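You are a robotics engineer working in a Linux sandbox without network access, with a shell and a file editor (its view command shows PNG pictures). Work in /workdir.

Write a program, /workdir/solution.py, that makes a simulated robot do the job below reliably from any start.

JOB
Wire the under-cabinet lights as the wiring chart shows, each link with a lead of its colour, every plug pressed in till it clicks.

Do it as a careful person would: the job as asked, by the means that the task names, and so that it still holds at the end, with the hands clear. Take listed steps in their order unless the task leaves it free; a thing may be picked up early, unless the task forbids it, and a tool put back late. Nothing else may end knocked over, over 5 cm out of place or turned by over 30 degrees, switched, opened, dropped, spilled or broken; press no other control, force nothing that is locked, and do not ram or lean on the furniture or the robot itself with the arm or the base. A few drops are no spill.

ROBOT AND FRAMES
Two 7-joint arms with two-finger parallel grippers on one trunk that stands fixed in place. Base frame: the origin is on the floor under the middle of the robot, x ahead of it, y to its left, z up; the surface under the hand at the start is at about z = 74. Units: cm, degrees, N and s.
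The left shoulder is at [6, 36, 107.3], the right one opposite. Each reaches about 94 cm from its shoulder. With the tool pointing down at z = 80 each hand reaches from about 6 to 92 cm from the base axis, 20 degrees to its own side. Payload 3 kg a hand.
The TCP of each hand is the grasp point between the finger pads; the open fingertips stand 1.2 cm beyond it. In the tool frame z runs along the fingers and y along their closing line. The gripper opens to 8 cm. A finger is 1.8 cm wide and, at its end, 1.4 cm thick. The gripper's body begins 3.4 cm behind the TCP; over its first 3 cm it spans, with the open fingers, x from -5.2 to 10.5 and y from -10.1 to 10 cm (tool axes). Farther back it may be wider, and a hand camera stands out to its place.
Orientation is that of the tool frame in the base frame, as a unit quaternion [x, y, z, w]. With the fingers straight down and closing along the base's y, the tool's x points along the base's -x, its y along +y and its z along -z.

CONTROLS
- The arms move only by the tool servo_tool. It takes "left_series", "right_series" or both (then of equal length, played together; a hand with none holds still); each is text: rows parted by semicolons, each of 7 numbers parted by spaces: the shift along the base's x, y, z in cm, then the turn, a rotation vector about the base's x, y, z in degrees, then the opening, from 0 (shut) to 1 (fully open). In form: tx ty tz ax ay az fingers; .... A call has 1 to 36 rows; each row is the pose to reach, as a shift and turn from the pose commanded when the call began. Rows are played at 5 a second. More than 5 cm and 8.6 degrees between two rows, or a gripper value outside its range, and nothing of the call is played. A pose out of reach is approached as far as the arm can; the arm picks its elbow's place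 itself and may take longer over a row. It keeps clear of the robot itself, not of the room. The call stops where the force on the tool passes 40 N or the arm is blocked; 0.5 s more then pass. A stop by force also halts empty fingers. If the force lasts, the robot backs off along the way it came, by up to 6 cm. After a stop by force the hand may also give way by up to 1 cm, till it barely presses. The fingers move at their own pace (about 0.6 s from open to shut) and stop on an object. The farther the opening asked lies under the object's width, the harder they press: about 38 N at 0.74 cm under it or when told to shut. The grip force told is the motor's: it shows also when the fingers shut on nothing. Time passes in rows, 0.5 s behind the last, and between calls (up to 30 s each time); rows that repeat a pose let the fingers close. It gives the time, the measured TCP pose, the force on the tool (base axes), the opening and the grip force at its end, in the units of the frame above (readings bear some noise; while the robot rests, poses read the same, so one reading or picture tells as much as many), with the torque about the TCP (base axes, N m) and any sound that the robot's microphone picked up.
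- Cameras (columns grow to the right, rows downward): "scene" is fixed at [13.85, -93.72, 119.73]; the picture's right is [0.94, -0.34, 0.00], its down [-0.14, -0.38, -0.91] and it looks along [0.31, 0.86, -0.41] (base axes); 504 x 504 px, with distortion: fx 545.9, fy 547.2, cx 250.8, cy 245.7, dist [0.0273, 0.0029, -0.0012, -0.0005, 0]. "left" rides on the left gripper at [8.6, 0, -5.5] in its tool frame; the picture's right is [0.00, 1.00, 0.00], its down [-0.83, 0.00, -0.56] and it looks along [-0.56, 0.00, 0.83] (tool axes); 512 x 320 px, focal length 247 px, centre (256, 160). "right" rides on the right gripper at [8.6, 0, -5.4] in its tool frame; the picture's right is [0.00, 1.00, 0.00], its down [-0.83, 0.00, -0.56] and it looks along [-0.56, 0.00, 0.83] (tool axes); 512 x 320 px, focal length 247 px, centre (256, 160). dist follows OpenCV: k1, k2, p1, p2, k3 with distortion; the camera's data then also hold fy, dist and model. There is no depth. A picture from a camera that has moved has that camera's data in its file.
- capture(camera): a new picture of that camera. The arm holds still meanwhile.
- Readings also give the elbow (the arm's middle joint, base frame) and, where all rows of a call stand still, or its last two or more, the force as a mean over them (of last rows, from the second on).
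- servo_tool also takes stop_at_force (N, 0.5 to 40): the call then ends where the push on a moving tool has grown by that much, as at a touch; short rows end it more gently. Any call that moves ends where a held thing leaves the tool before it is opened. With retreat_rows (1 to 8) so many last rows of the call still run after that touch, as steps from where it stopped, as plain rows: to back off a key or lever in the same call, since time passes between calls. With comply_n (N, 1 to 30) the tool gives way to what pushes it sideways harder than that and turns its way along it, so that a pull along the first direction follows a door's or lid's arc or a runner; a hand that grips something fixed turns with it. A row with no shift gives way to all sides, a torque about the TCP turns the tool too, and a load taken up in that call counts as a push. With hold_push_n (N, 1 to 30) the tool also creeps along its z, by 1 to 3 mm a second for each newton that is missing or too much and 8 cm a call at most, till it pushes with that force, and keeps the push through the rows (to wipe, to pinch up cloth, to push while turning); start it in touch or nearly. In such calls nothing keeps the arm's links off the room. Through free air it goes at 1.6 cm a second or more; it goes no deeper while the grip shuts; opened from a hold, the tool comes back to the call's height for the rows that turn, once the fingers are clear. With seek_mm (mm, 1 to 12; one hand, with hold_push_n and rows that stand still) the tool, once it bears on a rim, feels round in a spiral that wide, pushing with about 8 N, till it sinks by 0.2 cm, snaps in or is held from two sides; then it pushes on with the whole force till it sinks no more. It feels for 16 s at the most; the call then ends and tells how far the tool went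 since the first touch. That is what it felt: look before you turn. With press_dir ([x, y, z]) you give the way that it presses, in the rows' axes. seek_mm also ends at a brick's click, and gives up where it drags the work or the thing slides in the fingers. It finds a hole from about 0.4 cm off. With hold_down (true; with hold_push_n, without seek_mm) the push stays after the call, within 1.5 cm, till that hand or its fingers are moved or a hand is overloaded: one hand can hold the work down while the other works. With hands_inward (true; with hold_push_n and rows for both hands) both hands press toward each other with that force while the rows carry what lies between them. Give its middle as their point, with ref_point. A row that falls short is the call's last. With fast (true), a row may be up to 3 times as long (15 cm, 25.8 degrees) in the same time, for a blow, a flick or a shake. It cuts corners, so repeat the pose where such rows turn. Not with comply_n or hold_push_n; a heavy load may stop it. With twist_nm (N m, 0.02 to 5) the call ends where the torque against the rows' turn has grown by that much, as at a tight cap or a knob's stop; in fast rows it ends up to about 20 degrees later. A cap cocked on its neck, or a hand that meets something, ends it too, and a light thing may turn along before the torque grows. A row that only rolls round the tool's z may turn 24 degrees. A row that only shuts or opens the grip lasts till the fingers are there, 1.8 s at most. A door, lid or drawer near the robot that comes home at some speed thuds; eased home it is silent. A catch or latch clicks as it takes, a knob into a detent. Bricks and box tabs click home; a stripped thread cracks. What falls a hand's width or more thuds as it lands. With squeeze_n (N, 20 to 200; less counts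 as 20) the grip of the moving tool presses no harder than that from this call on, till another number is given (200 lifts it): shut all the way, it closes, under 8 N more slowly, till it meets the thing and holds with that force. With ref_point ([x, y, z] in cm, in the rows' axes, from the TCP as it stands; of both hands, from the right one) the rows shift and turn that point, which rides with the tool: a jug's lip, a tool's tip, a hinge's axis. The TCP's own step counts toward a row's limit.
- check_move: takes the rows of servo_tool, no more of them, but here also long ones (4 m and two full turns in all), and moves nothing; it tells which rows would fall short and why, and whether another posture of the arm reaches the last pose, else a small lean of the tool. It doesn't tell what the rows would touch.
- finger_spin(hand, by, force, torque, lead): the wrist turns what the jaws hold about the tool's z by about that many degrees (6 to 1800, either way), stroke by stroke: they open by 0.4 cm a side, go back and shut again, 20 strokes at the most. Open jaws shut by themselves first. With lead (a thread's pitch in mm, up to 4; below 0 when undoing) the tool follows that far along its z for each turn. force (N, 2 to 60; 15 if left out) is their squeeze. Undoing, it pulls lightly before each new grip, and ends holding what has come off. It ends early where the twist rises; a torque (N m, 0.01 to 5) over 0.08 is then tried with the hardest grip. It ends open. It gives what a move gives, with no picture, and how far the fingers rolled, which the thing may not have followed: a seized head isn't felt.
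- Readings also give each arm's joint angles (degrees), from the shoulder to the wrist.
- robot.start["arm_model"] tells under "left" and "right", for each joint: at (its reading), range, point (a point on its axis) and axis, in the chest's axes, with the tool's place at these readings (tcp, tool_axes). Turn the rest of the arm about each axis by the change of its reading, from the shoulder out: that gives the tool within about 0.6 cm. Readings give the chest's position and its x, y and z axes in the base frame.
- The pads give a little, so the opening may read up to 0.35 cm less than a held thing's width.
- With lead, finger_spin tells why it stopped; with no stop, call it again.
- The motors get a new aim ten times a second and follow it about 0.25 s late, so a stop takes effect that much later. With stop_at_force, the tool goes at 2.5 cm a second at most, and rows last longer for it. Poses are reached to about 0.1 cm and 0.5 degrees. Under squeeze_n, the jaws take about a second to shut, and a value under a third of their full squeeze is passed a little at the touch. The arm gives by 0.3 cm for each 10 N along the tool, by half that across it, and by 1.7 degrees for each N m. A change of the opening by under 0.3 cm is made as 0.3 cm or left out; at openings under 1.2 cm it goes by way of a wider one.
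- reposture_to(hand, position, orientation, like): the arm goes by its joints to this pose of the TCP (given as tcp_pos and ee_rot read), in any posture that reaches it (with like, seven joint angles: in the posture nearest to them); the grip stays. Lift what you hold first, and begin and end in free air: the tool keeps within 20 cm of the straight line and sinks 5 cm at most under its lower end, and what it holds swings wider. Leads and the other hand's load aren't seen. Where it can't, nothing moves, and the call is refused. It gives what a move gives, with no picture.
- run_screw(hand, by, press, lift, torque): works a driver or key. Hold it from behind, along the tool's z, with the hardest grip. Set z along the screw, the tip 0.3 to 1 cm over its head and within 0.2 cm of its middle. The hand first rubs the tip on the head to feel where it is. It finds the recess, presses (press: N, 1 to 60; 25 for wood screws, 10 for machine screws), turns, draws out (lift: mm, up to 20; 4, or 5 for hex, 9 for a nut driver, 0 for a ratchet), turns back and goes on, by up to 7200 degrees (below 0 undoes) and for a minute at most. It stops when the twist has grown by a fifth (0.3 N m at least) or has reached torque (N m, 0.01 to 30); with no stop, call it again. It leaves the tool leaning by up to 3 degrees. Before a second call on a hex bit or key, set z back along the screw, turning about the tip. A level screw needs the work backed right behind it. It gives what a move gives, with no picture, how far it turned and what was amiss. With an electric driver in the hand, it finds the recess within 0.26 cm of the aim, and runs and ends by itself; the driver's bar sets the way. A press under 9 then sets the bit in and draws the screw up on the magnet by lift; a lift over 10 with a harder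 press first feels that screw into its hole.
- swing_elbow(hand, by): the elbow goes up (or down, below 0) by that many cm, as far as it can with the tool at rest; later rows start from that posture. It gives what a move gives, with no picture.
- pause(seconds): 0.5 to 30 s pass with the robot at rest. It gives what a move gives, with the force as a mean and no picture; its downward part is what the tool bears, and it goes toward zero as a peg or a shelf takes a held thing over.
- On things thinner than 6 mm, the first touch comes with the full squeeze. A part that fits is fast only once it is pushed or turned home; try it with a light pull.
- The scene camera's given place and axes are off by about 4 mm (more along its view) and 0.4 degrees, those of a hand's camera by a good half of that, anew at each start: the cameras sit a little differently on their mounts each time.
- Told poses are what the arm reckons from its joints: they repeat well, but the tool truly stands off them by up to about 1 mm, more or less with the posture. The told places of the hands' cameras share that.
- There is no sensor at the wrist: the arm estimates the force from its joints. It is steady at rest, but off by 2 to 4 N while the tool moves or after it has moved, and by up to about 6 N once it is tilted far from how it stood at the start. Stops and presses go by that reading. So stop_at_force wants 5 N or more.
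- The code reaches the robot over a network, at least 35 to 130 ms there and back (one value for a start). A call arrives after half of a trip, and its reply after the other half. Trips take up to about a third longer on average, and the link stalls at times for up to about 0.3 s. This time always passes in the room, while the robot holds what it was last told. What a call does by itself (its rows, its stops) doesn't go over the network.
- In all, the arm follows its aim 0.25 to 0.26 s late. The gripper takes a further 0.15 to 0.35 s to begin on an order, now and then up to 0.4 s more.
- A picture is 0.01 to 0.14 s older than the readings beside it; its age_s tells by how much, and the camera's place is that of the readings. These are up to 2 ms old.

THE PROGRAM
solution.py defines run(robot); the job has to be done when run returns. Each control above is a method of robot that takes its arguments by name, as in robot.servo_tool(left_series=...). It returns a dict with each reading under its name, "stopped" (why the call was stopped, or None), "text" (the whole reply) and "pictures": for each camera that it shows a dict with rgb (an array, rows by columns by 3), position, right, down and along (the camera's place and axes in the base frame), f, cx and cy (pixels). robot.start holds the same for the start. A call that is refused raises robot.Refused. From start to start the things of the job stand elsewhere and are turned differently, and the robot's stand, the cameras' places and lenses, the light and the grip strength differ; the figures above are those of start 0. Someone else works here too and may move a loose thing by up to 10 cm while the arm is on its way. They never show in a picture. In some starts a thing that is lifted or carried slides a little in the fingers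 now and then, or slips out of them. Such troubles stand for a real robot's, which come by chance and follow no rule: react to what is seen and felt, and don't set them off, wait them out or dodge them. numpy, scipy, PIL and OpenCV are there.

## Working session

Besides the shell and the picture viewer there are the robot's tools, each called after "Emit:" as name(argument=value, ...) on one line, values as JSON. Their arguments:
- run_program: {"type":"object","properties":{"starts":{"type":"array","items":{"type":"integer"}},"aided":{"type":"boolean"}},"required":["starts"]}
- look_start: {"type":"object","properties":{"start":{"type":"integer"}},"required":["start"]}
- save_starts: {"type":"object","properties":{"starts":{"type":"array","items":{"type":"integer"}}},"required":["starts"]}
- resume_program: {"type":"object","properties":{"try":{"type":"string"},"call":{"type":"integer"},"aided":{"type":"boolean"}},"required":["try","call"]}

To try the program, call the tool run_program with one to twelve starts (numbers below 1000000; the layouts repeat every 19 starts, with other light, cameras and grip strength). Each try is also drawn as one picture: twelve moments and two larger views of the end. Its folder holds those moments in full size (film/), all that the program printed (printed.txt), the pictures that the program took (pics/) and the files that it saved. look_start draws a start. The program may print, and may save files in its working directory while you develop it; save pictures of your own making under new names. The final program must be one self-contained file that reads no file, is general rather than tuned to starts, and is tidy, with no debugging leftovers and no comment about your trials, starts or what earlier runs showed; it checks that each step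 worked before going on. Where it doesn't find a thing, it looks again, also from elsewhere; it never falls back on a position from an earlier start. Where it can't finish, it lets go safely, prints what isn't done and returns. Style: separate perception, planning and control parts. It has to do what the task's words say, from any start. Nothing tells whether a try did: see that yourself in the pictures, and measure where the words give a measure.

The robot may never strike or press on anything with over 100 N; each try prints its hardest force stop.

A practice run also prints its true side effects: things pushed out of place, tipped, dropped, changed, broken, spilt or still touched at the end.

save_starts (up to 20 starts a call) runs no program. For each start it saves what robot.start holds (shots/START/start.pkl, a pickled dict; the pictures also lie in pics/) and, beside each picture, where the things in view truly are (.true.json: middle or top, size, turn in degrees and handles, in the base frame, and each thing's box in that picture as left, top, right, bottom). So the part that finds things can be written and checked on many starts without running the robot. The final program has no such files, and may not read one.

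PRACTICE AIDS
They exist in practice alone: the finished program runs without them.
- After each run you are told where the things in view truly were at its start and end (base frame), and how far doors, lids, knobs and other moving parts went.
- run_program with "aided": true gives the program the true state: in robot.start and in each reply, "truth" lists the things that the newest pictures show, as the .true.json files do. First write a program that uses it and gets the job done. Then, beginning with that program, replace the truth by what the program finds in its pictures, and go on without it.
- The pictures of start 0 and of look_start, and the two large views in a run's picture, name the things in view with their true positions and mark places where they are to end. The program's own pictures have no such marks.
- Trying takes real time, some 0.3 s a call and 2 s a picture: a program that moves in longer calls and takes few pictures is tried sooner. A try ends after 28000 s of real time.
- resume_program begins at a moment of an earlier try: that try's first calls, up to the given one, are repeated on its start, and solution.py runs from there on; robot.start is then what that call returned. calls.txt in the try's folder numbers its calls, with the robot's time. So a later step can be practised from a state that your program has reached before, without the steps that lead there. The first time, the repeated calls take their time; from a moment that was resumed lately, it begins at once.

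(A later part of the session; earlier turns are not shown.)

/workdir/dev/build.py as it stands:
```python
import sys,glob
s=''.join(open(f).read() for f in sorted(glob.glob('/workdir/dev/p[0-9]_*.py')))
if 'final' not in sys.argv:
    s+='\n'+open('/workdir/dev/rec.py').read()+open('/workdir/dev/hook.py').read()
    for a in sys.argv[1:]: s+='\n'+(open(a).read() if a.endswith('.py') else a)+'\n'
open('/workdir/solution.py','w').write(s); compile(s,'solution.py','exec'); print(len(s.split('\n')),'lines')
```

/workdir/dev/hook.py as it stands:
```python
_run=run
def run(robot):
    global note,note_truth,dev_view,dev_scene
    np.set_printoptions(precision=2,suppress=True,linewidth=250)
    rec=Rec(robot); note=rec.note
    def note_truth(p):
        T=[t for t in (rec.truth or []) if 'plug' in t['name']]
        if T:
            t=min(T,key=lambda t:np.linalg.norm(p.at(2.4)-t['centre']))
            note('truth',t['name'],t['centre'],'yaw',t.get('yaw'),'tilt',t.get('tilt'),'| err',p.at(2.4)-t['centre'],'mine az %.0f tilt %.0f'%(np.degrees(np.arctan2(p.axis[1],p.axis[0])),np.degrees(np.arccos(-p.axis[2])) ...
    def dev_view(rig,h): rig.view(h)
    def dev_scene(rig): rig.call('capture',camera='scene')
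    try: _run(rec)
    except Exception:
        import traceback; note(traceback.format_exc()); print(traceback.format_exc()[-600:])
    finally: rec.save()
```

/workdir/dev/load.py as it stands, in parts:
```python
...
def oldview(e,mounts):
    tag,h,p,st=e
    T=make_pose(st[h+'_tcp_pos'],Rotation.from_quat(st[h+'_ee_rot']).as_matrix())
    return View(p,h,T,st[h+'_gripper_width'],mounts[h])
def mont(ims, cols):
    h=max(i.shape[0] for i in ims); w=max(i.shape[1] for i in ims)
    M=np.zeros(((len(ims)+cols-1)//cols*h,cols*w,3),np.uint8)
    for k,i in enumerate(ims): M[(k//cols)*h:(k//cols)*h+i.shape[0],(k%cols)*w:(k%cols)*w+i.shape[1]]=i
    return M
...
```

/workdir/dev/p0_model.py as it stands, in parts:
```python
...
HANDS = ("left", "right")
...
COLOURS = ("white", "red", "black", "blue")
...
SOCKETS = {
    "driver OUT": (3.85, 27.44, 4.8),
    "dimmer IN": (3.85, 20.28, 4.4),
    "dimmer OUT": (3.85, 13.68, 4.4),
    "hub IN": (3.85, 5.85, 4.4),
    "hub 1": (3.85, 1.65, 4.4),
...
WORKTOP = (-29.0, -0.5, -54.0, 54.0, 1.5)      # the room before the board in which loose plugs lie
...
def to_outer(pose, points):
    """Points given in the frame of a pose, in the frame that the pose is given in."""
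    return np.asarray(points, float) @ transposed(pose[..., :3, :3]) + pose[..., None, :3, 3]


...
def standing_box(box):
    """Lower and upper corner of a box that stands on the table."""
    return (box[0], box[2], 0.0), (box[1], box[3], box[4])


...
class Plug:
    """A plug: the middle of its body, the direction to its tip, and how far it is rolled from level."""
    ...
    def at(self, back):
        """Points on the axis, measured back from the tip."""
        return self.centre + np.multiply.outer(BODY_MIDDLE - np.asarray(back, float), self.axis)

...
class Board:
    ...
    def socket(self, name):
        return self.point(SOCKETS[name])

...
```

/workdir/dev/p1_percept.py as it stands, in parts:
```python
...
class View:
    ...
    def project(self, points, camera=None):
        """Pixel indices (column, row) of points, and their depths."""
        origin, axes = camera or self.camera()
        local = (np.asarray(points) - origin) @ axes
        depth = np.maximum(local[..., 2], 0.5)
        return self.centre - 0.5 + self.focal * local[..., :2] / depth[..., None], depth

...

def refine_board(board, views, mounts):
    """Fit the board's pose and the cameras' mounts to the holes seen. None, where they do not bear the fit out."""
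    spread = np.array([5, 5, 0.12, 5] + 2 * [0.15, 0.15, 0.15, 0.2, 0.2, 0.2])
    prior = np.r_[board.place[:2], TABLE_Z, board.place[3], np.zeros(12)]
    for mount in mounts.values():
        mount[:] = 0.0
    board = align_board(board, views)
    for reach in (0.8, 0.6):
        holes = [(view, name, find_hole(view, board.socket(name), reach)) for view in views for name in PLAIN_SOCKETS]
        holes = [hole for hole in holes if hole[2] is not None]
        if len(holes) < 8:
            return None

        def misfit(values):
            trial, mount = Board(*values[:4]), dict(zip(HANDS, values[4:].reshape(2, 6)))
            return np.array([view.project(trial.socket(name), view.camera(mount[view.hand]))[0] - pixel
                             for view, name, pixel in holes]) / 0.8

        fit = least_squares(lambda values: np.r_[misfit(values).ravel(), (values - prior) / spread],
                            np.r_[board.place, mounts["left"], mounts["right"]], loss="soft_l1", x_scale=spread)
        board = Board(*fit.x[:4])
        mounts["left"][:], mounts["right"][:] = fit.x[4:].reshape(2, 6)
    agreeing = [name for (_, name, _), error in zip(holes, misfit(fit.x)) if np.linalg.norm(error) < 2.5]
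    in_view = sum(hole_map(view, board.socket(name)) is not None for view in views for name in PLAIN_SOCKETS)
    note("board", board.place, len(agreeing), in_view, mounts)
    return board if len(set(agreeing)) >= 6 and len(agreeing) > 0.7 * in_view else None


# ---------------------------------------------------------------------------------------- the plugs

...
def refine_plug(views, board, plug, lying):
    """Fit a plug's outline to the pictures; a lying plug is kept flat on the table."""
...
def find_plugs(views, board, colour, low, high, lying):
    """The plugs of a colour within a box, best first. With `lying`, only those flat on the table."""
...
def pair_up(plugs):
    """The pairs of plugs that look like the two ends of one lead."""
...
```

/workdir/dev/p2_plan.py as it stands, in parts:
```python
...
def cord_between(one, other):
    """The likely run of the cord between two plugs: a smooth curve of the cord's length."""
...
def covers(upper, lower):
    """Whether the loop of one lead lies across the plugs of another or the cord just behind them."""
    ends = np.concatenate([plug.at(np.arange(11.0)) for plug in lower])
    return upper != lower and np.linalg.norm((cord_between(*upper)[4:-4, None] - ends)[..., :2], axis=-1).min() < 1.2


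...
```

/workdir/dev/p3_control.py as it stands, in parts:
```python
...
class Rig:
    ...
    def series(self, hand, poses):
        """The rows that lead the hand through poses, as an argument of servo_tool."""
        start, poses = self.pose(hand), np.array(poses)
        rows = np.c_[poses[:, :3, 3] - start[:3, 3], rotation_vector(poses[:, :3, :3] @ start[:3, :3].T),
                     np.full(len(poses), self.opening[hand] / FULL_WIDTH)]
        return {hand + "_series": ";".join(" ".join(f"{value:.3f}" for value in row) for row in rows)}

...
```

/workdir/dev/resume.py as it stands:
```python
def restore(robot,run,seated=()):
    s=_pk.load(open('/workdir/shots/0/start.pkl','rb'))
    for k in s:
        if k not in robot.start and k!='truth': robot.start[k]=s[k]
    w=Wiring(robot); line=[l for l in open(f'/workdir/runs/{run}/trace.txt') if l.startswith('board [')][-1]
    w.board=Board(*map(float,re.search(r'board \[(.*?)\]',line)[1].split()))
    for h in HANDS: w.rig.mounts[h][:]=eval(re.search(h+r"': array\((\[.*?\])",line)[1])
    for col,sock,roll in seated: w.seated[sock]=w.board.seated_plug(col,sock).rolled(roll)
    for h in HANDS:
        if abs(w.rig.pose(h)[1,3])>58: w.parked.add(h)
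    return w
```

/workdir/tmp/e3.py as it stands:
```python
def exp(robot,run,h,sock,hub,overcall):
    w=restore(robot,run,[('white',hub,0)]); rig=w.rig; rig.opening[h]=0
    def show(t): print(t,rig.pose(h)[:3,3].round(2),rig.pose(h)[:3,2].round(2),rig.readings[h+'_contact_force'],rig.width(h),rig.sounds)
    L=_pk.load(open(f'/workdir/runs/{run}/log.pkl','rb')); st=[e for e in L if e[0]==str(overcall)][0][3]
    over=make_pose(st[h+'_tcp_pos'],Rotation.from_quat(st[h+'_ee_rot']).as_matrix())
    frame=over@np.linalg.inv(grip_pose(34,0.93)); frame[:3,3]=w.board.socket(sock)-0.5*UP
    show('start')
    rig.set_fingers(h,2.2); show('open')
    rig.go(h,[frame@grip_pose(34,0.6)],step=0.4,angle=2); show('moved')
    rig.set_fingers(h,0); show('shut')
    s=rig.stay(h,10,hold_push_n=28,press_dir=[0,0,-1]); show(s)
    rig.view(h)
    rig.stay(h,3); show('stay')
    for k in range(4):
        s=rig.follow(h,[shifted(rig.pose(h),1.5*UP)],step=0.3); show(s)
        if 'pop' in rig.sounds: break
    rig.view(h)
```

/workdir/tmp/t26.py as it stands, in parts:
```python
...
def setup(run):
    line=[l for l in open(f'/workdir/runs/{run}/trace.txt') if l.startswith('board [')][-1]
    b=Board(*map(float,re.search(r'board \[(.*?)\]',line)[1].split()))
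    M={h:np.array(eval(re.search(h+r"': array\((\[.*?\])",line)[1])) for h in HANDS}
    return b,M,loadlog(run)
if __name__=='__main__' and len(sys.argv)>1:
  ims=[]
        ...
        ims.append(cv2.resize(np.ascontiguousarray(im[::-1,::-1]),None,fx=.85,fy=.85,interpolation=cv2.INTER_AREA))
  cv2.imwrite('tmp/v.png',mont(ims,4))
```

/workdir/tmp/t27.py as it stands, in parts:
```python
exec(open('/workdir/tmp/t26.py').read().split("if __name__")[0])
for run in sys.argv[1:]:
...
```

Emit:
resume_program(try="015_start53", call=93, aided=true)

```text
start 53: the program ran to its end; ended at 216 s after 9 calls; force stops 0; side effects: ul white3 lead a is still touched; picture: runs/018_start53/film.png
truly, at the start (base frame, cm): black link lead middle [37.2, 40.4, 74.3]; black barrel plug middle [45.8, 41.9, 74.6], turned -95.0 degrees; black barrel plug middle [45.4, 37.4, 74.6], turned -95.0 degrees; red link lead middle [40.7, 25.7, 74.3]; red barrel plug middle [48.7, 29.1, 74.6], turned -82.0 degrees; red barrel plug middle [49.4, 24.6, 74.6], turned -82.0 degrees; white link lead middle [45.3, 14.1, 74.3]; white barrel plug middle [53.9, 15.4, 74.6], turned -96.0 degrees; white barrel plug middle [53.4, 10.9, 74.6], turned -96.0 degrees; white link lead middle [47.0, -3.5, 74.3]; white barrel plug middle [55.4, -1.0, 74.6], turned -88.0 degrees; white barrel plug middle [55.5, -5.5, 74.6], turned -88.0 degrees; white link lead middle [42.4, -18.0, 74.3]; white barrel plug middle [50.6, -21.1, 74.6], turned -125.0 degrees; white barrel plug middle [48.0, -24.8, 74.6], turned -125.0 degrees; blue link lead middle [47.1, -11.1, 74.3]
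truly, at the end (base frame, cm): black link lead middle [37.2, 40.4, 74.3]; black barrel plug middle [45.8, 41.9, 74.6], turned -95.0 degrees; black barrel plug middle [45.4, 37.4, 74.6], turned -95.0 degrees; red link lead middle [40.7, 25.7, 74.3]; red barrel plug middle [48.7, 29.1, 74.6], turned -82.0 degrees; red barrel plug middle [49.4, 24.6, 74.6], turned -82.0 degrees; white link lead middle [45.3, 14.1, 74.3]; white barrel plug middle [53.9, 15.4, 74.6], turned -96.0 degrees; white barrel plug middle [53.4, 10.9, 74.6], turned -96.0 degrees; white link lead middle [69.7, -1.5, 82.6]; white barrel plug middle [72.0, -1.0, 80.5], turned -79.0 degrees; white barrel plug middle [63.9, 3.4, 79.8], turned -21.0 degrees; white link lead middle [42.4, -18.0, 74.3]; white barrel plug middle [50.6, -21.1, 74.6], turned -125.0 degrees; white barrel plug middle [48.0, -24.8, 74.6], turned -125.0 degrees; blue link lead middle [47.1, -11.1, 74.3]
start [70.61 -1.25 79.74] [ 0.65  0.15 -0.74] [1.1, 0.1, -0.9] 1.19 []
open [70.61 -1.25 79.76] [ 0.65  0.15 -0.75] [1.6, 1.0, -0.4] 2.18 []
moved [71.46 -1.16 80.59] [ 0.55  0.1  -0.83] [2.0, 1.2, -1.1] 2.18 []
shut [71.46 -1.11 80.59] [ 0.55  0.1  -0.83] [1.6, 3.0, -0.9] 1.26 []
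None [71.4  -1.09 79.95] [ 0.57  0.11 -0.82] [-8.2, 10.9, 28.1] 1.26 ['snap']
stay [71.39 -1.09 79.95] [ 0.57  0.1  -0.82] [-8.4, 10.7, 28.1] 1.26 ['snap']
None [71.41 -1.08 79.96] [ 0.56  0.1  -0.82] [-1.1, 5.6, 1.3] 1.22 ['snap']
None [71.36 -1.12 81.25] [ 0.55  0.1  -0.83] [2.0, 1.3, -1.3] 1.22 ['snap', 'pop']
```

```bash
cd /workdir && grep -E "near" runs/018_start53/trace.txt; python dev/build.py dev/resume.py tmp/e3.py "def _run(r): exp(r,'015_start57','left','sink IN','hub 1',133)"
```

```text
    near [72.1, -1.0, 79.9] yaw -81.0 tilt 5 in tool [-1.22 -0.    0.9 ]
    near [72.1, -1.0, 79.9] yaw -81.0 tilt 5 in tool [-0.16  0.04  0.94]
    near [72.1, -1.0, 79.9] yaw -80.0 tilt 4 in tool [-0.15 -0.01  0.94]
    near [72.0, -1.0, 79.3] yaw -79.0 tilt 4 in tool [-0.12 -0.02  0.88]
    near [72.0, -1.0, 79.3] yaw -79.0 tilt 4 in tool [-0.12 -0.02  0.88]
    near [72.0, -1.0, 79.3] yaw -79.0 tilt 4 in tool [-0.13 -0.02  0.89]
    near [72.0, -1.0, 79.3] yaw -79.0 tilt 4 in tool [-0.12 -0.03  0.88]
    near [72.0, -1.0, 80.5] yaw -79.0 tilt 5 in tool [-0.11  0.    0.99]
    near [72.0, -1.0, 80.5] yaw -79.0 tilt 5 in tool [-0.11  0.    0.99]
1721 lines
```

Emit:
resume_program(try="015_start57", call=134, aided=true)

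```text
start 57: the program ran to its end; ended at 320 s after 11 calls; force stops 0; side effects: ul white2 lead a is still touched; picture: runs/019_start57/film.png
truly, at the start (base frame, cm): black link lead middle [31.7, 18.5, 74.3]; black barrel plug middle [37.2, 25.3, 74.6], turned -54.0 degrees; black barrel plug middle [39.8, 21.6, 74.6], turned -54.0 degrees; red link lead middle [30.0, 6.7, 74.3]; red barrel plug middle [38.6, 7.8, 74.6], turned -97.0 degrees; red barrel plug middle [38.1, 3.4, 74.6], turned -97.0 degrees; white link lead middle [31.4, -2.5, 74.3]; white barrel plug middle [39.8, -5.0, 74.6], turned -121.0 degrees; white barrel plug middle [37.5, -8.8, 74.6], turned -121.0 degrees; white link lead middle [35.5, -18.9, 74.3]; white barrel plug middle [44.0, -16.8, 74.6], turned -91.0 degrees; white barrel plug middle [43.9, -21.3, 74.6], turned -91.0 degrees; white link lead middle [34.2, -43.2, 74.3]; white barrel plug middle [43.0, -42.8, 74.6], turned -102.0 degrees; white barrel plug middle [42.0, -47.2, 74.6], turned -102.0 degrees; blue link lead middle [38.9, -32.1, 74.3]
truly, at the end (base frame, cm): black link lead middle [31.7, 18.5, 74.3]; black barrel plug middle [37.2, 25.3, 74.6], turned -54.0 degrees; black barrel plug middle [39.8, 21.6, 74.6], turned -54.0 degrees; red link lead middle [30.0, 6.7, 74.3]; red barrel plug middle [38.6, 7.8, 74.6], turned -97.0 degrees; red barrel plug middle [38.1, 3.4, 74.6], turned -97.0 degrees; white link lead middle [60.1, -2.8, 84.1]; white barrel plug middle [61.8, -1.9, 84.0], turned 80.0 degrees; white barrel plug middle [53.9, -7.4, 79.8], turned 10.0 degrees; white link lead middle [58.5, -17.3, 83.9]; white barrel plug middle [53.9, -11.6, 79.8], turned 130.0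 degrees; white barrel plug middle [61.9, -16.0, 79.2], turned 90.0 degrees; white link lead middle [34.2, -43.2, 74.3]; white barrel plug middle [43.0, -42.8, 74.6], turned -102.0 degrees; white barrel plug middle [42.0, -47.2, 74.6], turned -102.0 degrees; blue link lead middle [38.9, -32.1, 74.3]
start [60.33 -1.72 80.38] [ 0.57 -0.08 -0.82] [-2.6, 0.9, 8.9] 1.23 []
open [60.34 -1.73 80.39] [ 0.57 -0.08 -0.82] [0.4, 0.0, 1.5] 2.23 []
moved [61.43 -1.82 80.07] [ 0.55 -0.09 -0.83] [-0.4, 1.1, 0.8] 2.23 []
shut [61.41 -1.93 80.08] [ 0.55 -0.09 -0.83] [-1.9, -2.2, 0.6] 1.3 []
None [61.42 -1.9  79.74] [ 0.56 -0.1  -0.82] [-8.3, 3.6, 28.3] 1.3 []
stay [61.43 -1.9  79.74] [ 0.56 -0.1  -0.82] [-7.7, 3.3, 27.6] 1.3 []
None [61.44 -1.9  79.74] [ 0.56 -0.1  -0.83] [1.0, -3.6, 0.7] 1.3 []
None [61.46 -1.83 81.32] [ 0.55 -0.09 -0.83] [-1.0, -0.6, -1.2] 1.3 []
None [61.5  -1.85 82.83] [ 0.55 -0.09 -0.83] [-0.6, 0.1, 0.4] 1.3 []
None [61.49 -1.8  84.3 ] [ 0.55 -0.09 -0.83] [2.5, -0.1, -1.1] 1.3 []
```

```bash
cd /workdir && grep -E "near" runs/019_start57/trace.txt
```

```text
    near [61.8, -2.0, 79.8] yaw 81.0 tilt 3 in tool [-0.88 -0.03  1.33]
    near [61.8, -2.0, 79.8] yaw 81.0 tilt 3 in tool [-0.17 -0.12  0.44]
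    near [61.8, -2.0, 79.8] yaw 80.0 tilt 3 in tool [-0.17 -0.    0.45]
    near [61.8, -2.0, 79.4] yaw 80.0 tilt 3 in tool [-0.13 -0.03  0.5 ]
    near [61.8, -2.0, 79.4] yaw 80.0 tilt 3 in tool [-0.13 -0.03  0.5 ]
    near [61.8, -2.0, 79.4] yaw 80.0 tilt 3 in tool [-0.12 -0.03  0.5 ]
    near [61.8, -2.0, 79.4] yaw 80.0 tilt 3 in tool [-0.12 -0.04  0.49]
    near [61.8, -1.9, 81.0] yaw 80.0 tilt 3 in tool [-0.11 -0.01  0.46]
    near [61.9, -1.9, 82.5] yaw 80.0 tilt 3 in tool [-0.15  0.02  0.5 ]
    near [61.8, -1.9, 84.0] yaw 80.0 tilt 3 in tool [-0.1  -0.05  0.43]
    near [61.8, -1.9, 84.0] yaw 80.0 tilt 3 in tool [-0.1  -0.05  0.43]
```

```bash
cd /workdir && cat > tmp/t32.py <<'E'
exec(open('/workdir/tmp/t26.py').read().split("if __name__")[0])
def note(*a): pass
import inspect
src=open('dev/p1_percept.py').read(); src=src[src.index('def refine_board'):src.index('# ---------------------------------------------------------------------------------------- the plugs')]
for run in sorted(glob.glob('runs/015_start*')):
    run=run.split('/')[1]; b0,M0,L=setup(run)
    S=[t for e in L for t in (e[3]['truth'] or []) if 'plug' in t['name'] and t['centre'][2]>79 and t.get('tilt',0)<5 and t['centre'][2]<80.4]
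    out=run[-2:]
    for sp in (0.12,0.02):
        exec(src.replace('0.12, 5]','%f, 5]'%sp))
        M={h:np.zeros(6) for h in HANDS}; V=[oldview(e,M) for e in L[1:11]]
        b=refine_board(b0,V,M)
        P=np.array([b.socket(n) for n in SOCKETS]); E=[]
        for t in S:
            d=P[:,:2]-t['centre'][:2]; k=np.linalg.norm(d,axis=1).argmin()
            if np.linalg.norm(d[k])<.6: E.append(d[k])
        # free plug errors
        errs=[]
        for i,e in enumerate(L[:45]):
            T=[t for t in e[3]['truth'] or [] if 'plug' in t['name'] and 75.2<t['centre'][2]<76.5]
            if T and i>12 and all(L[j][1]==e[1] for j in range(i-3,i)) and int(e[0])-int(L[i-3][0])==6:
                t=T[0]; W=[oldview(x,M) for x in L[i-3:i+1]]; col=t['name'].split()[0]
                ps=find_plugs(W,b,col,np.array(t['centre'])-2,np.array(t['centre'])+2,False)
                if ps: errs.append(refine_plug(W,b,ps[0],False).at(2.4)-t['centre'])
        out+=' | z %.2f xy %s free %s'%(b.place[2],np.mean(E,0),np.mean(errs,0) if errs else '')
    print(out,flush=True)
E
python tmp/t32.py
```

```text
50 | z 74.01 xy [0.05 0.03] free [0.06 0.01 0.1 ] | z 74.00 xy [0.05 0.03] free [0.06 0.02 0.09]
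51 | z 74.09 xy [-0.05  0.01] free [-0.06 -0.02  0.15] | z 74.01 xy [-0.06  0.01] free [-0.07 -0.02  0.11]
52 | z 74.02 xy [-0.1   0.06] free [-0.11  0.06  0.05] | z 74.00 xy [-0.1   0.06] free [-0.11  0.06  0.04]
53 | z 74.17 xy [ 0.06 -0.09] free [0.06 0.03 0.21] | z 74.01 xy [ 0.04 -0.08] free [0.04 0.04 0.12]
54 | z 74.13 xy [0.01 0.02] free [0.09 0.06 0.04] | z 74.01 xy [0.   0.02] free [ 0.08  0.06 -0.03]
55 | z 74.06 xy [0.06 0.07] free [0.09 0.09 0.12] | z 74.00 xy [0.06 0.07] free [0.09 0.09 0.09]
56 | z 74.02 xy [0.01 0.07] free [-0.03  0.09  0.09] | z 74.00 xy [0.01 0.07] free [-0.03  0.09  0.08]
57 | z 74.04 xy [0.04 0.05] free [0.07 0.04 0.09] | z 74.00 xy [0.04 0.05] free [0.07 0.04 0.07]
58 | z 74.10 xy [-0.05  0.06] free [-0.06  0.09  0.12] | z 74.01 xy [-0.06  0.05] free [-0.07  0.08  0.07]
59 | z 74.12 xy [ 0.01 -0.05] free [ 0.04 -0.05  0.14] | z 74.01 xy [ 0.01 -0.05] free [ 0.03 -0.05  0.07]
60 | z 74.33 xy [-0.02 -0.06] free [ 0.08 -0.03  0.18] | z 74.01 xy [ 0.   -0.07] free [ 0.05 -0.02  0.02]
61 | z 74.05 xy [ 0.05 -0.06] free [-0.   -0.01  0.11] | z 74.00 xy [ 0.07 -0.06] free [-0.   -0.02  0.1 ]
```

```bash
cd /workdir && ls shots | tr '\n' ' '; cat > tmp/t33.py <<'E'
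exec(open('/workdir/dev/load.py').read())
seen={}
for d in sorted(glob.glob('runs/01[015]_start*')):
    n=int(d.split('start')[1])
    ls=[l for l in open(d+'/trace.txt') if l.startswith('loose')]
    if n%19 in seen: continue
    seen[n%19]=d
print(sorted(seen.items()))
for k in range(19):
    f=glob.glob(f'shots/{k}/**/*scene*.true.json',recursive=True)
    T=json.load(open(f[0])); T=T if isinstance(T,list) else T.get('things',T)
    P=[Plug(t['name'].split()[0],np.array(t['centre']),np.array([np.cos(np.radians(t['yaw']+90)),np.sin(np.radians(t['yaw']+90)),0])) for t in T if 'plug' in t['name']]
    Ls=pair_up(P); out=[]
    for a,b in itertools.combinations(Ls,2):
        ca,cb=[np.r_[l[0].at(np.arange(5.)),cord_between(*l),l[1].at(np.arange(5.))] for l in (a,b)]
        g=np.linalg.norm((ca[:,None]-cb)[...,:2],axis=-1).min()
        if g<2: out.append((a[0].colour,b[0].colour,round(g,1),covers(a,b),covers(b,a)))
    print(k,len(Ls),out)
E
python tmp/t33.py
```

```text
0 1 10 11 12 13 14 15 16 17 18 2 3 4 5 6 7 8 9 [(0, 'runs/010_start19'), (1, 'runs/010_start20'), (2, 'runs/015_start59'), (3, 'runs/010_start22'), (4, 'runs/010_start23'), (6, 'runs/010_start25'), (10, 'runs/010_start29'), (11, 'runs/011_start30'), (12, 'runs/011_start31'), (13, 'runs/011_start32'), (14, 'runs/011_start33'), (15, 'runs/011_start34'), (16, 'runs/011_start35'), (17, 'runs/011_start36'), (18, 'runs/011_start37')]
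0 5 []
1 5 []
2 5 [('white', 'white', np.float64(1.8), np.False_, np.False_)]
3 5 []
4 5 [('white', 'red', np.float64(0.3), np.True_, np.False_)]
5 5 []
6 5 []
7 5 [('black', 'red', np.float64(0.1), np.False_, np.True_)]
8 5 []
9 5 []
10 5 [('red', 'black', np.float64(1.0), np.False_, np.False_)]
11 5 []
12 5 []
13 5 []
14 5 []
15 5 []
16 5 [('white', 'red', np.float64(0.5), np.True_, np.False_)]
17 5 [('white', 'white', np.float64(0.5), np.False_, np.True_)]
18 5 []
```

```bash
cd /workdir && cat > tmp/t34.py <<'E'
exec(open('/workdir/tmp/t26.py').read().split("if __name__")[0])
ims=[]
for run in ('015_start54','015_start61','015_start55'):
    b,M,L=setup(run); line=[l for l in open(f'runs/{run}/trace.txt') if l.startswith('loose')][0]
    V=[oldview(e,M) for e in L[1:11]]
    lo,hi=to_outer(b.pose,standing_box(WORKTOP))
    P=[p for c in COLOURS for p in find_plugs(V,b,c,lo,hi,True) if p.score>.68]; Ls=pair_up(P)
    for a,c in itertools.combinations(Ls,2):
        ca,cb=[np.r_[l[0].at(np.arange(5.)),cord_between(*l),l[1].at(np.arange(5.))] for l in (a,c)]
        D=np.linalg.norm((ca[:,None]-cb)[...,:2],axis=-1)
        if D.min()<1:
            X=ca[np.unravel_index(D.argmin(),D.shape)[0]]; print(run,a[0].colour,c[0].colour,D.min(),covers(a,c),covers(c,a))
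            for v in [V[i] for i in (3,4,8,9)]:
                q=v.project(X)[0].astype(int)
                if 40<q[0]<470 and 30<q[1]<290:
                    im=cv2.copyMakeBorder(v.rgb[:,:,::-1],70,70,70,70,0)[q[1]:q[1]+140,q[0]:q[0]+140][::-1,::-1]
                    ims.append(cv2.putText(cv2.resize(im,None,fx=3,fy=3,interpolation=cv2.INTER_CUBIC),run[-2:],(5,20),0,.6,(0,255,255)))
cv2.imwrite('tmp/v.png',mont(ims,4))
E
python tmp/t34.py
```

```text
015_start54 red white 0.3988646073832841 False True
015_start61 white red 0.4628059325242751 True False
015_start55 white white 0.30426933855668165 True False
```

View /workdir/tmp/v.png

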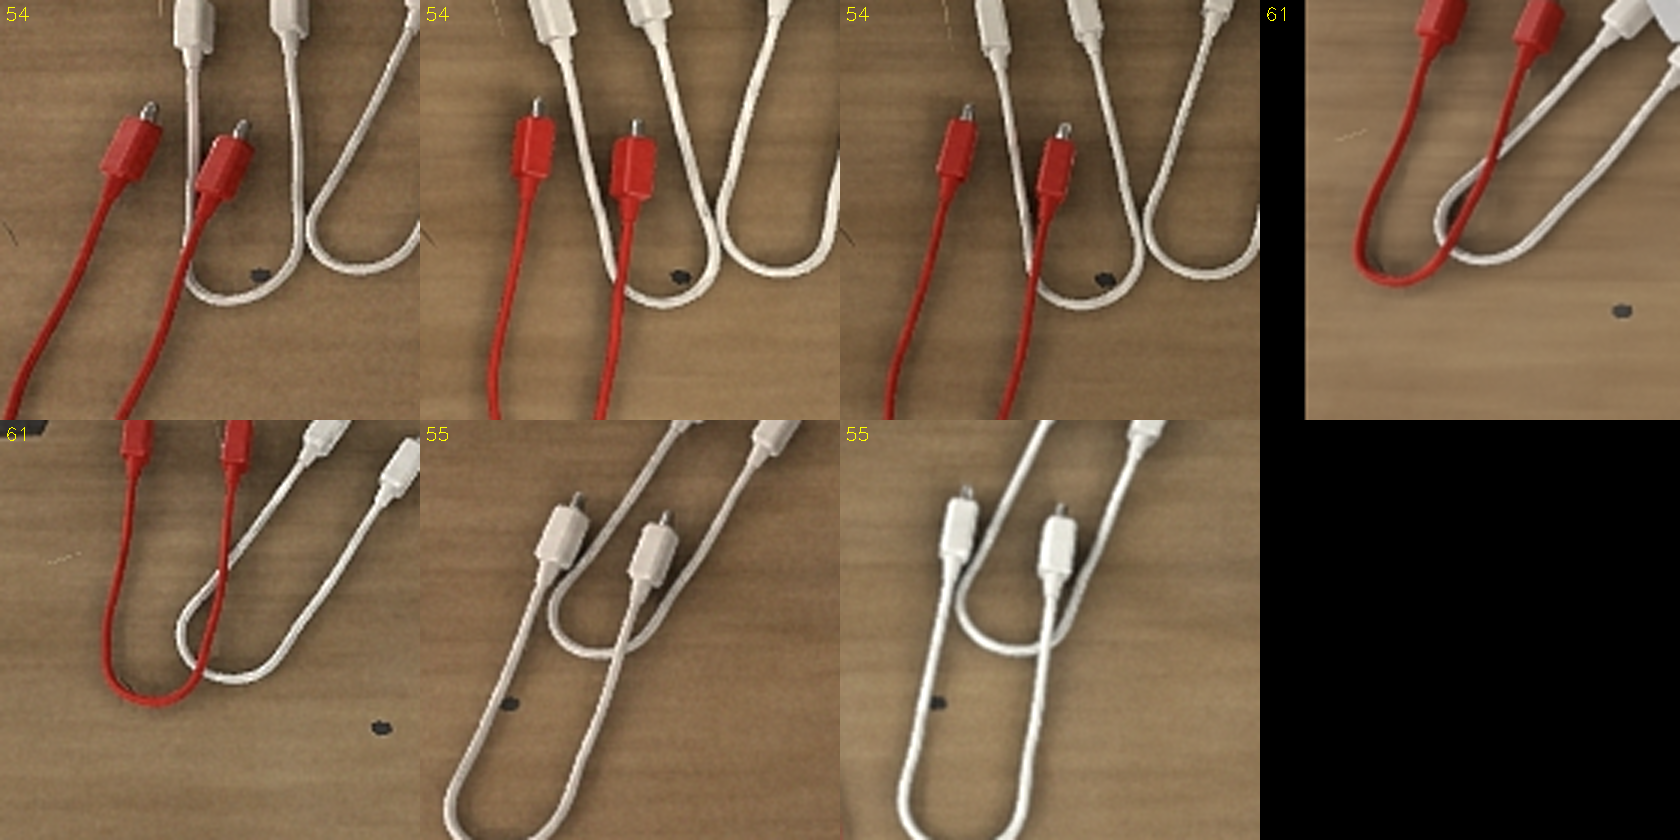

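```bash
cd /workdir && p(){ echo "## $1"; awk -v a=$2 -v b=$3 '{ if ($1+0>0) n=$1+0; if (n>=a && n<=b) print }' runs/015_start$1/trace.txt | sed -E "s/ q \[[^]]*\]//; s/servo_tool //; s/'(left|right)_series': //; s/, 'press_dir': \[0, 0, -1\]//" | cut -c1-250; }; p 54 716 728; grep -h "force on the tool passed\|push on\|pop" runs/01[015]_start*/trace.txt | sed -E "s/ q \[[^]]*\]//; s/servo_tool //" | cut -c1-230 | head -30
```

```text
## 54
  716 check_move {'6 rows'} every row is in reach
transfer left 8.37 slant 34 offset 0.55 droll 45 grasp z [ 0.18  0.53 -0.83] end z [ 0.48  0.29 -0.83] 12 goal y [-0.97  0.24  0.  ]
  717 {'6 rows'} t=1452/2042 [61.05, 1.68, 84.83] w 7.98 F [1.3, -0.7, -1.3] 
  718 {'4 rows'} t=1454/2044 [62.94, 6.6, 81.97] w 2.92 F [0.5, -1.4, -0.3] 
  719 {'6 rows', 'stop_at_force': 8} t=1455/2049 [63.67, 9.06, 80.75] w 2.92 F [-0.8, -2.2, 0.4] 
  720 {'4 rows'} t=1457/2056 [63.63, 9.09, 80.78] w 1.22 F [0.4, -2.5, -0.8] 
  721 {'16 rows', 'stop_at_force': 20} t=1461/2070 [63.35, 9.31, 80.72] w 1.22 F [-4.3, -5.5, 3.8] 
  722 {'4 rows'} t=1463/2075 [63.35, 9.31, 80.72] w 2.23 F [1.0, -2.2, -0.9] 
  723 {'5 rows', 'stop_at_force': 12} t=1466/2084 [58.94, 6.68, 83.38] w 2.23 F [1.0, 0.2, -3.2] 
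  724 {'7 rows'} t=1468/2088 [58.07, 7.02, 105.03] w 2.23 F [2.4, 1.2, -24.9] 
===== ('red', 'dimmer OUT', 'hub IN') 7
  725 reposture_to {'hand': 'left', 'position': [53.9, 13.2, 106.0], 'orientation': [0.4, 0.9, -0.0, 0.0], 'like': [112.2, 47.7, -101.7, 122.1, 51.3, 74.3, -51.4]} t=1470/2093 [55.29, 6.17, 105.68] w 2.21 F [5.3, 2.4, -19.0] STOP stopped (left hand):
  726 reposture_to {'hand': 'left', 'position': [32.0, 62.0, 112.0], 'orientation': [-0.4, 0.9, 0.0, 0.0], 'like': [-45.0, -25.0, 0.0, 140.0, 0.0, 60.0, 0.0]} t=1471/2096 [55.69, 9.56, 107.63] w 2.23 F [-0.2, -0.5, -0.3] STOP stopped (left hand): the
SETBACK the left arm did not reach its new posture
  727 capture scene #166
  728 reposture_to {'hand': 'left', 'position': [32.0, 62.0, 112.0], 'orientation': [-0.4, 0.9, 0.0, 0.0], 'like': [-45.0, -25.0, 0.0, 140.0, 0.0, 60.0, 0.0]} t=1474/2100 [32.01, 62.03, 112.05] w 2.23 F [1.0, -0.6, -0.1] 
  111 {'left_series': '4 rows'} t=221/302 [47.45, 3.48, 77.01] w 0.0 F [-0.1, -2.4, -1.7] STOP stopped in row 1 (left hand): the force on the tool passed its limit at 48 N (the readings are from after the stop); the commanded pose
  197 {'left_series': '13 rows'} t=416/581 [60.92, 18.13, 82.81] w 1.22 F [0.9, -3.6, -3.0]  heard: pop
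  1238 {'left_series': '4 rows'} t=2273/2532 [60.46, 33.13, 80.16] w 1.17 F [0.5, 0.4, 0.5] STOP stopped in row 1 (left hand): the force on the tool passed its limit at 40 N (the readings are from after the stop); the commanded po
  2115 {'right_series': '5 rows', 'hold_push_n': 25, 'press_dir': [0, 0, -1]} t=3880/4278 [54.92, 27.36, 80.21] w 1.25 F [-0.4, -0.5, 3.9] STOP stopped in row 4 (right hand): the force on the tool passed its limit at 61 N (the rea
  2117 {'right_series': '6 rows'} t=3883/4286 [55.25, 27.72, 80.32] w 1.25 F [-1.6, -1.3, 3.5] STOP stopped in row 3 (right hand): the force on the tool passed its limit at 40 N (the readings are from after the stop); the commande
  229 {'left_series': '27 rows'} t=555/874 [41.59, -0.17, 95.93] w 1.22 F [-2.2, 0.7, -2.0]  heard: pop
  116 {'left_series': '4 rows'} t=244/372 [62.13, 2.93, 80.72] w 2.2 F [0.4, -2.3, 3.7]  heard: pop
  1562 {'right_series': '5 rows', 'hold_push_n': 25, 'press_dir': [0, 0, -1]} t=3061/3372 [61.34, 18.33, 79.57] w 1.22 F [-4.4, -2.7, 7.4] STOP stopped in row 5 (right hand): the force on the tool passed its limit at 40 N (the rea
  3042 {'left_series': '36 rows'} t=5635/5873 [42.36, 5.06, 83.86] w 1.22 F [1.1, -1.4, 4.0]  heard: pop
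  64 {'left_series': '36 rows'} t=133/215 [43.54, 0.79, 83.88] w 1.24 F [0.9, 1.4, -0.4]  heard: pop
  120 {'left_series': '36 rows'} t=268/432 [43.41, -3.97, 83.74] w 1.24 F [1.6, 0.4, 0.4]  heard: pop
  188 {'left_series': '29 rows'} t=418/634 [45.1, -3.33, 96.03] w 1.24 F [1.5, -0.6, 1.0]  heard: pop
  243 {'right_series': '35 rows'} t=551/825 [52.23, -3.97, 78.55] w 1.24 F [-2.7, 0.7, -1.9]  heard: pop
  664 {'right_series': '28 rows'} t=1379/1921 [45.71, 1.51, 96.0] w 1.24 F [1.8, -0.2, -0.1]  heard: pop
  954 {'left_series': '35 rows'} t=1980/2522 [49.46, 0.63, 78.92] w 1.24 F [1.1, -1.1, 0.3]  heard: pop
  725 reposture_to {'hand': 'left', 'position': [53.9, 13.2, 106.0], 'orientation': [0.4, 0.9, -0.0, 0.0], 'like': [112.2, 47.7, -101.7, 122.1, 51.3, 74.3, -51.4]} t=1470/2093 [55.29, 6.17, 105.68] w 2.21 F [5.3, 2.4, -19.0] STOP 
  726 reposture_to {'hand': 'left', 'position': [32.0, 62.0, 112.0], 'orientation': [-0.4, 0.9, 0.0, 0.0], 'like': [-45.0, -25.0, 0.0, 140.0, 0.0, 60.0, 0.0]} t=1471/2096 [55.69, 9.56, 107.63] w 2.23 F [-0.2, -0.5, -0.3] STOP stop
  116 {'right_series': '12 rows', 'hold_push_n': 30, 'press_dir': [0, 0, -1]} t=265/569 [72.89, 13.22, 79.26] w 1.3 F [-0.8, -1.7, 3.0] STOP stopped in row 3 (right hand): the force on the tool passed its limit at 84 N (the readin
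  122 {'right_series': '7 rows', 'hold_push_n': 25, 'press_dir': [0, 0, -1]} t=286/665 [70.69, 13.55, 79.29] w 1.3 F [1.1, -1.8, 0.0] STOP stopped in row 4 (right hand): the force on the tool passed its limit at 40 N (the readings
```

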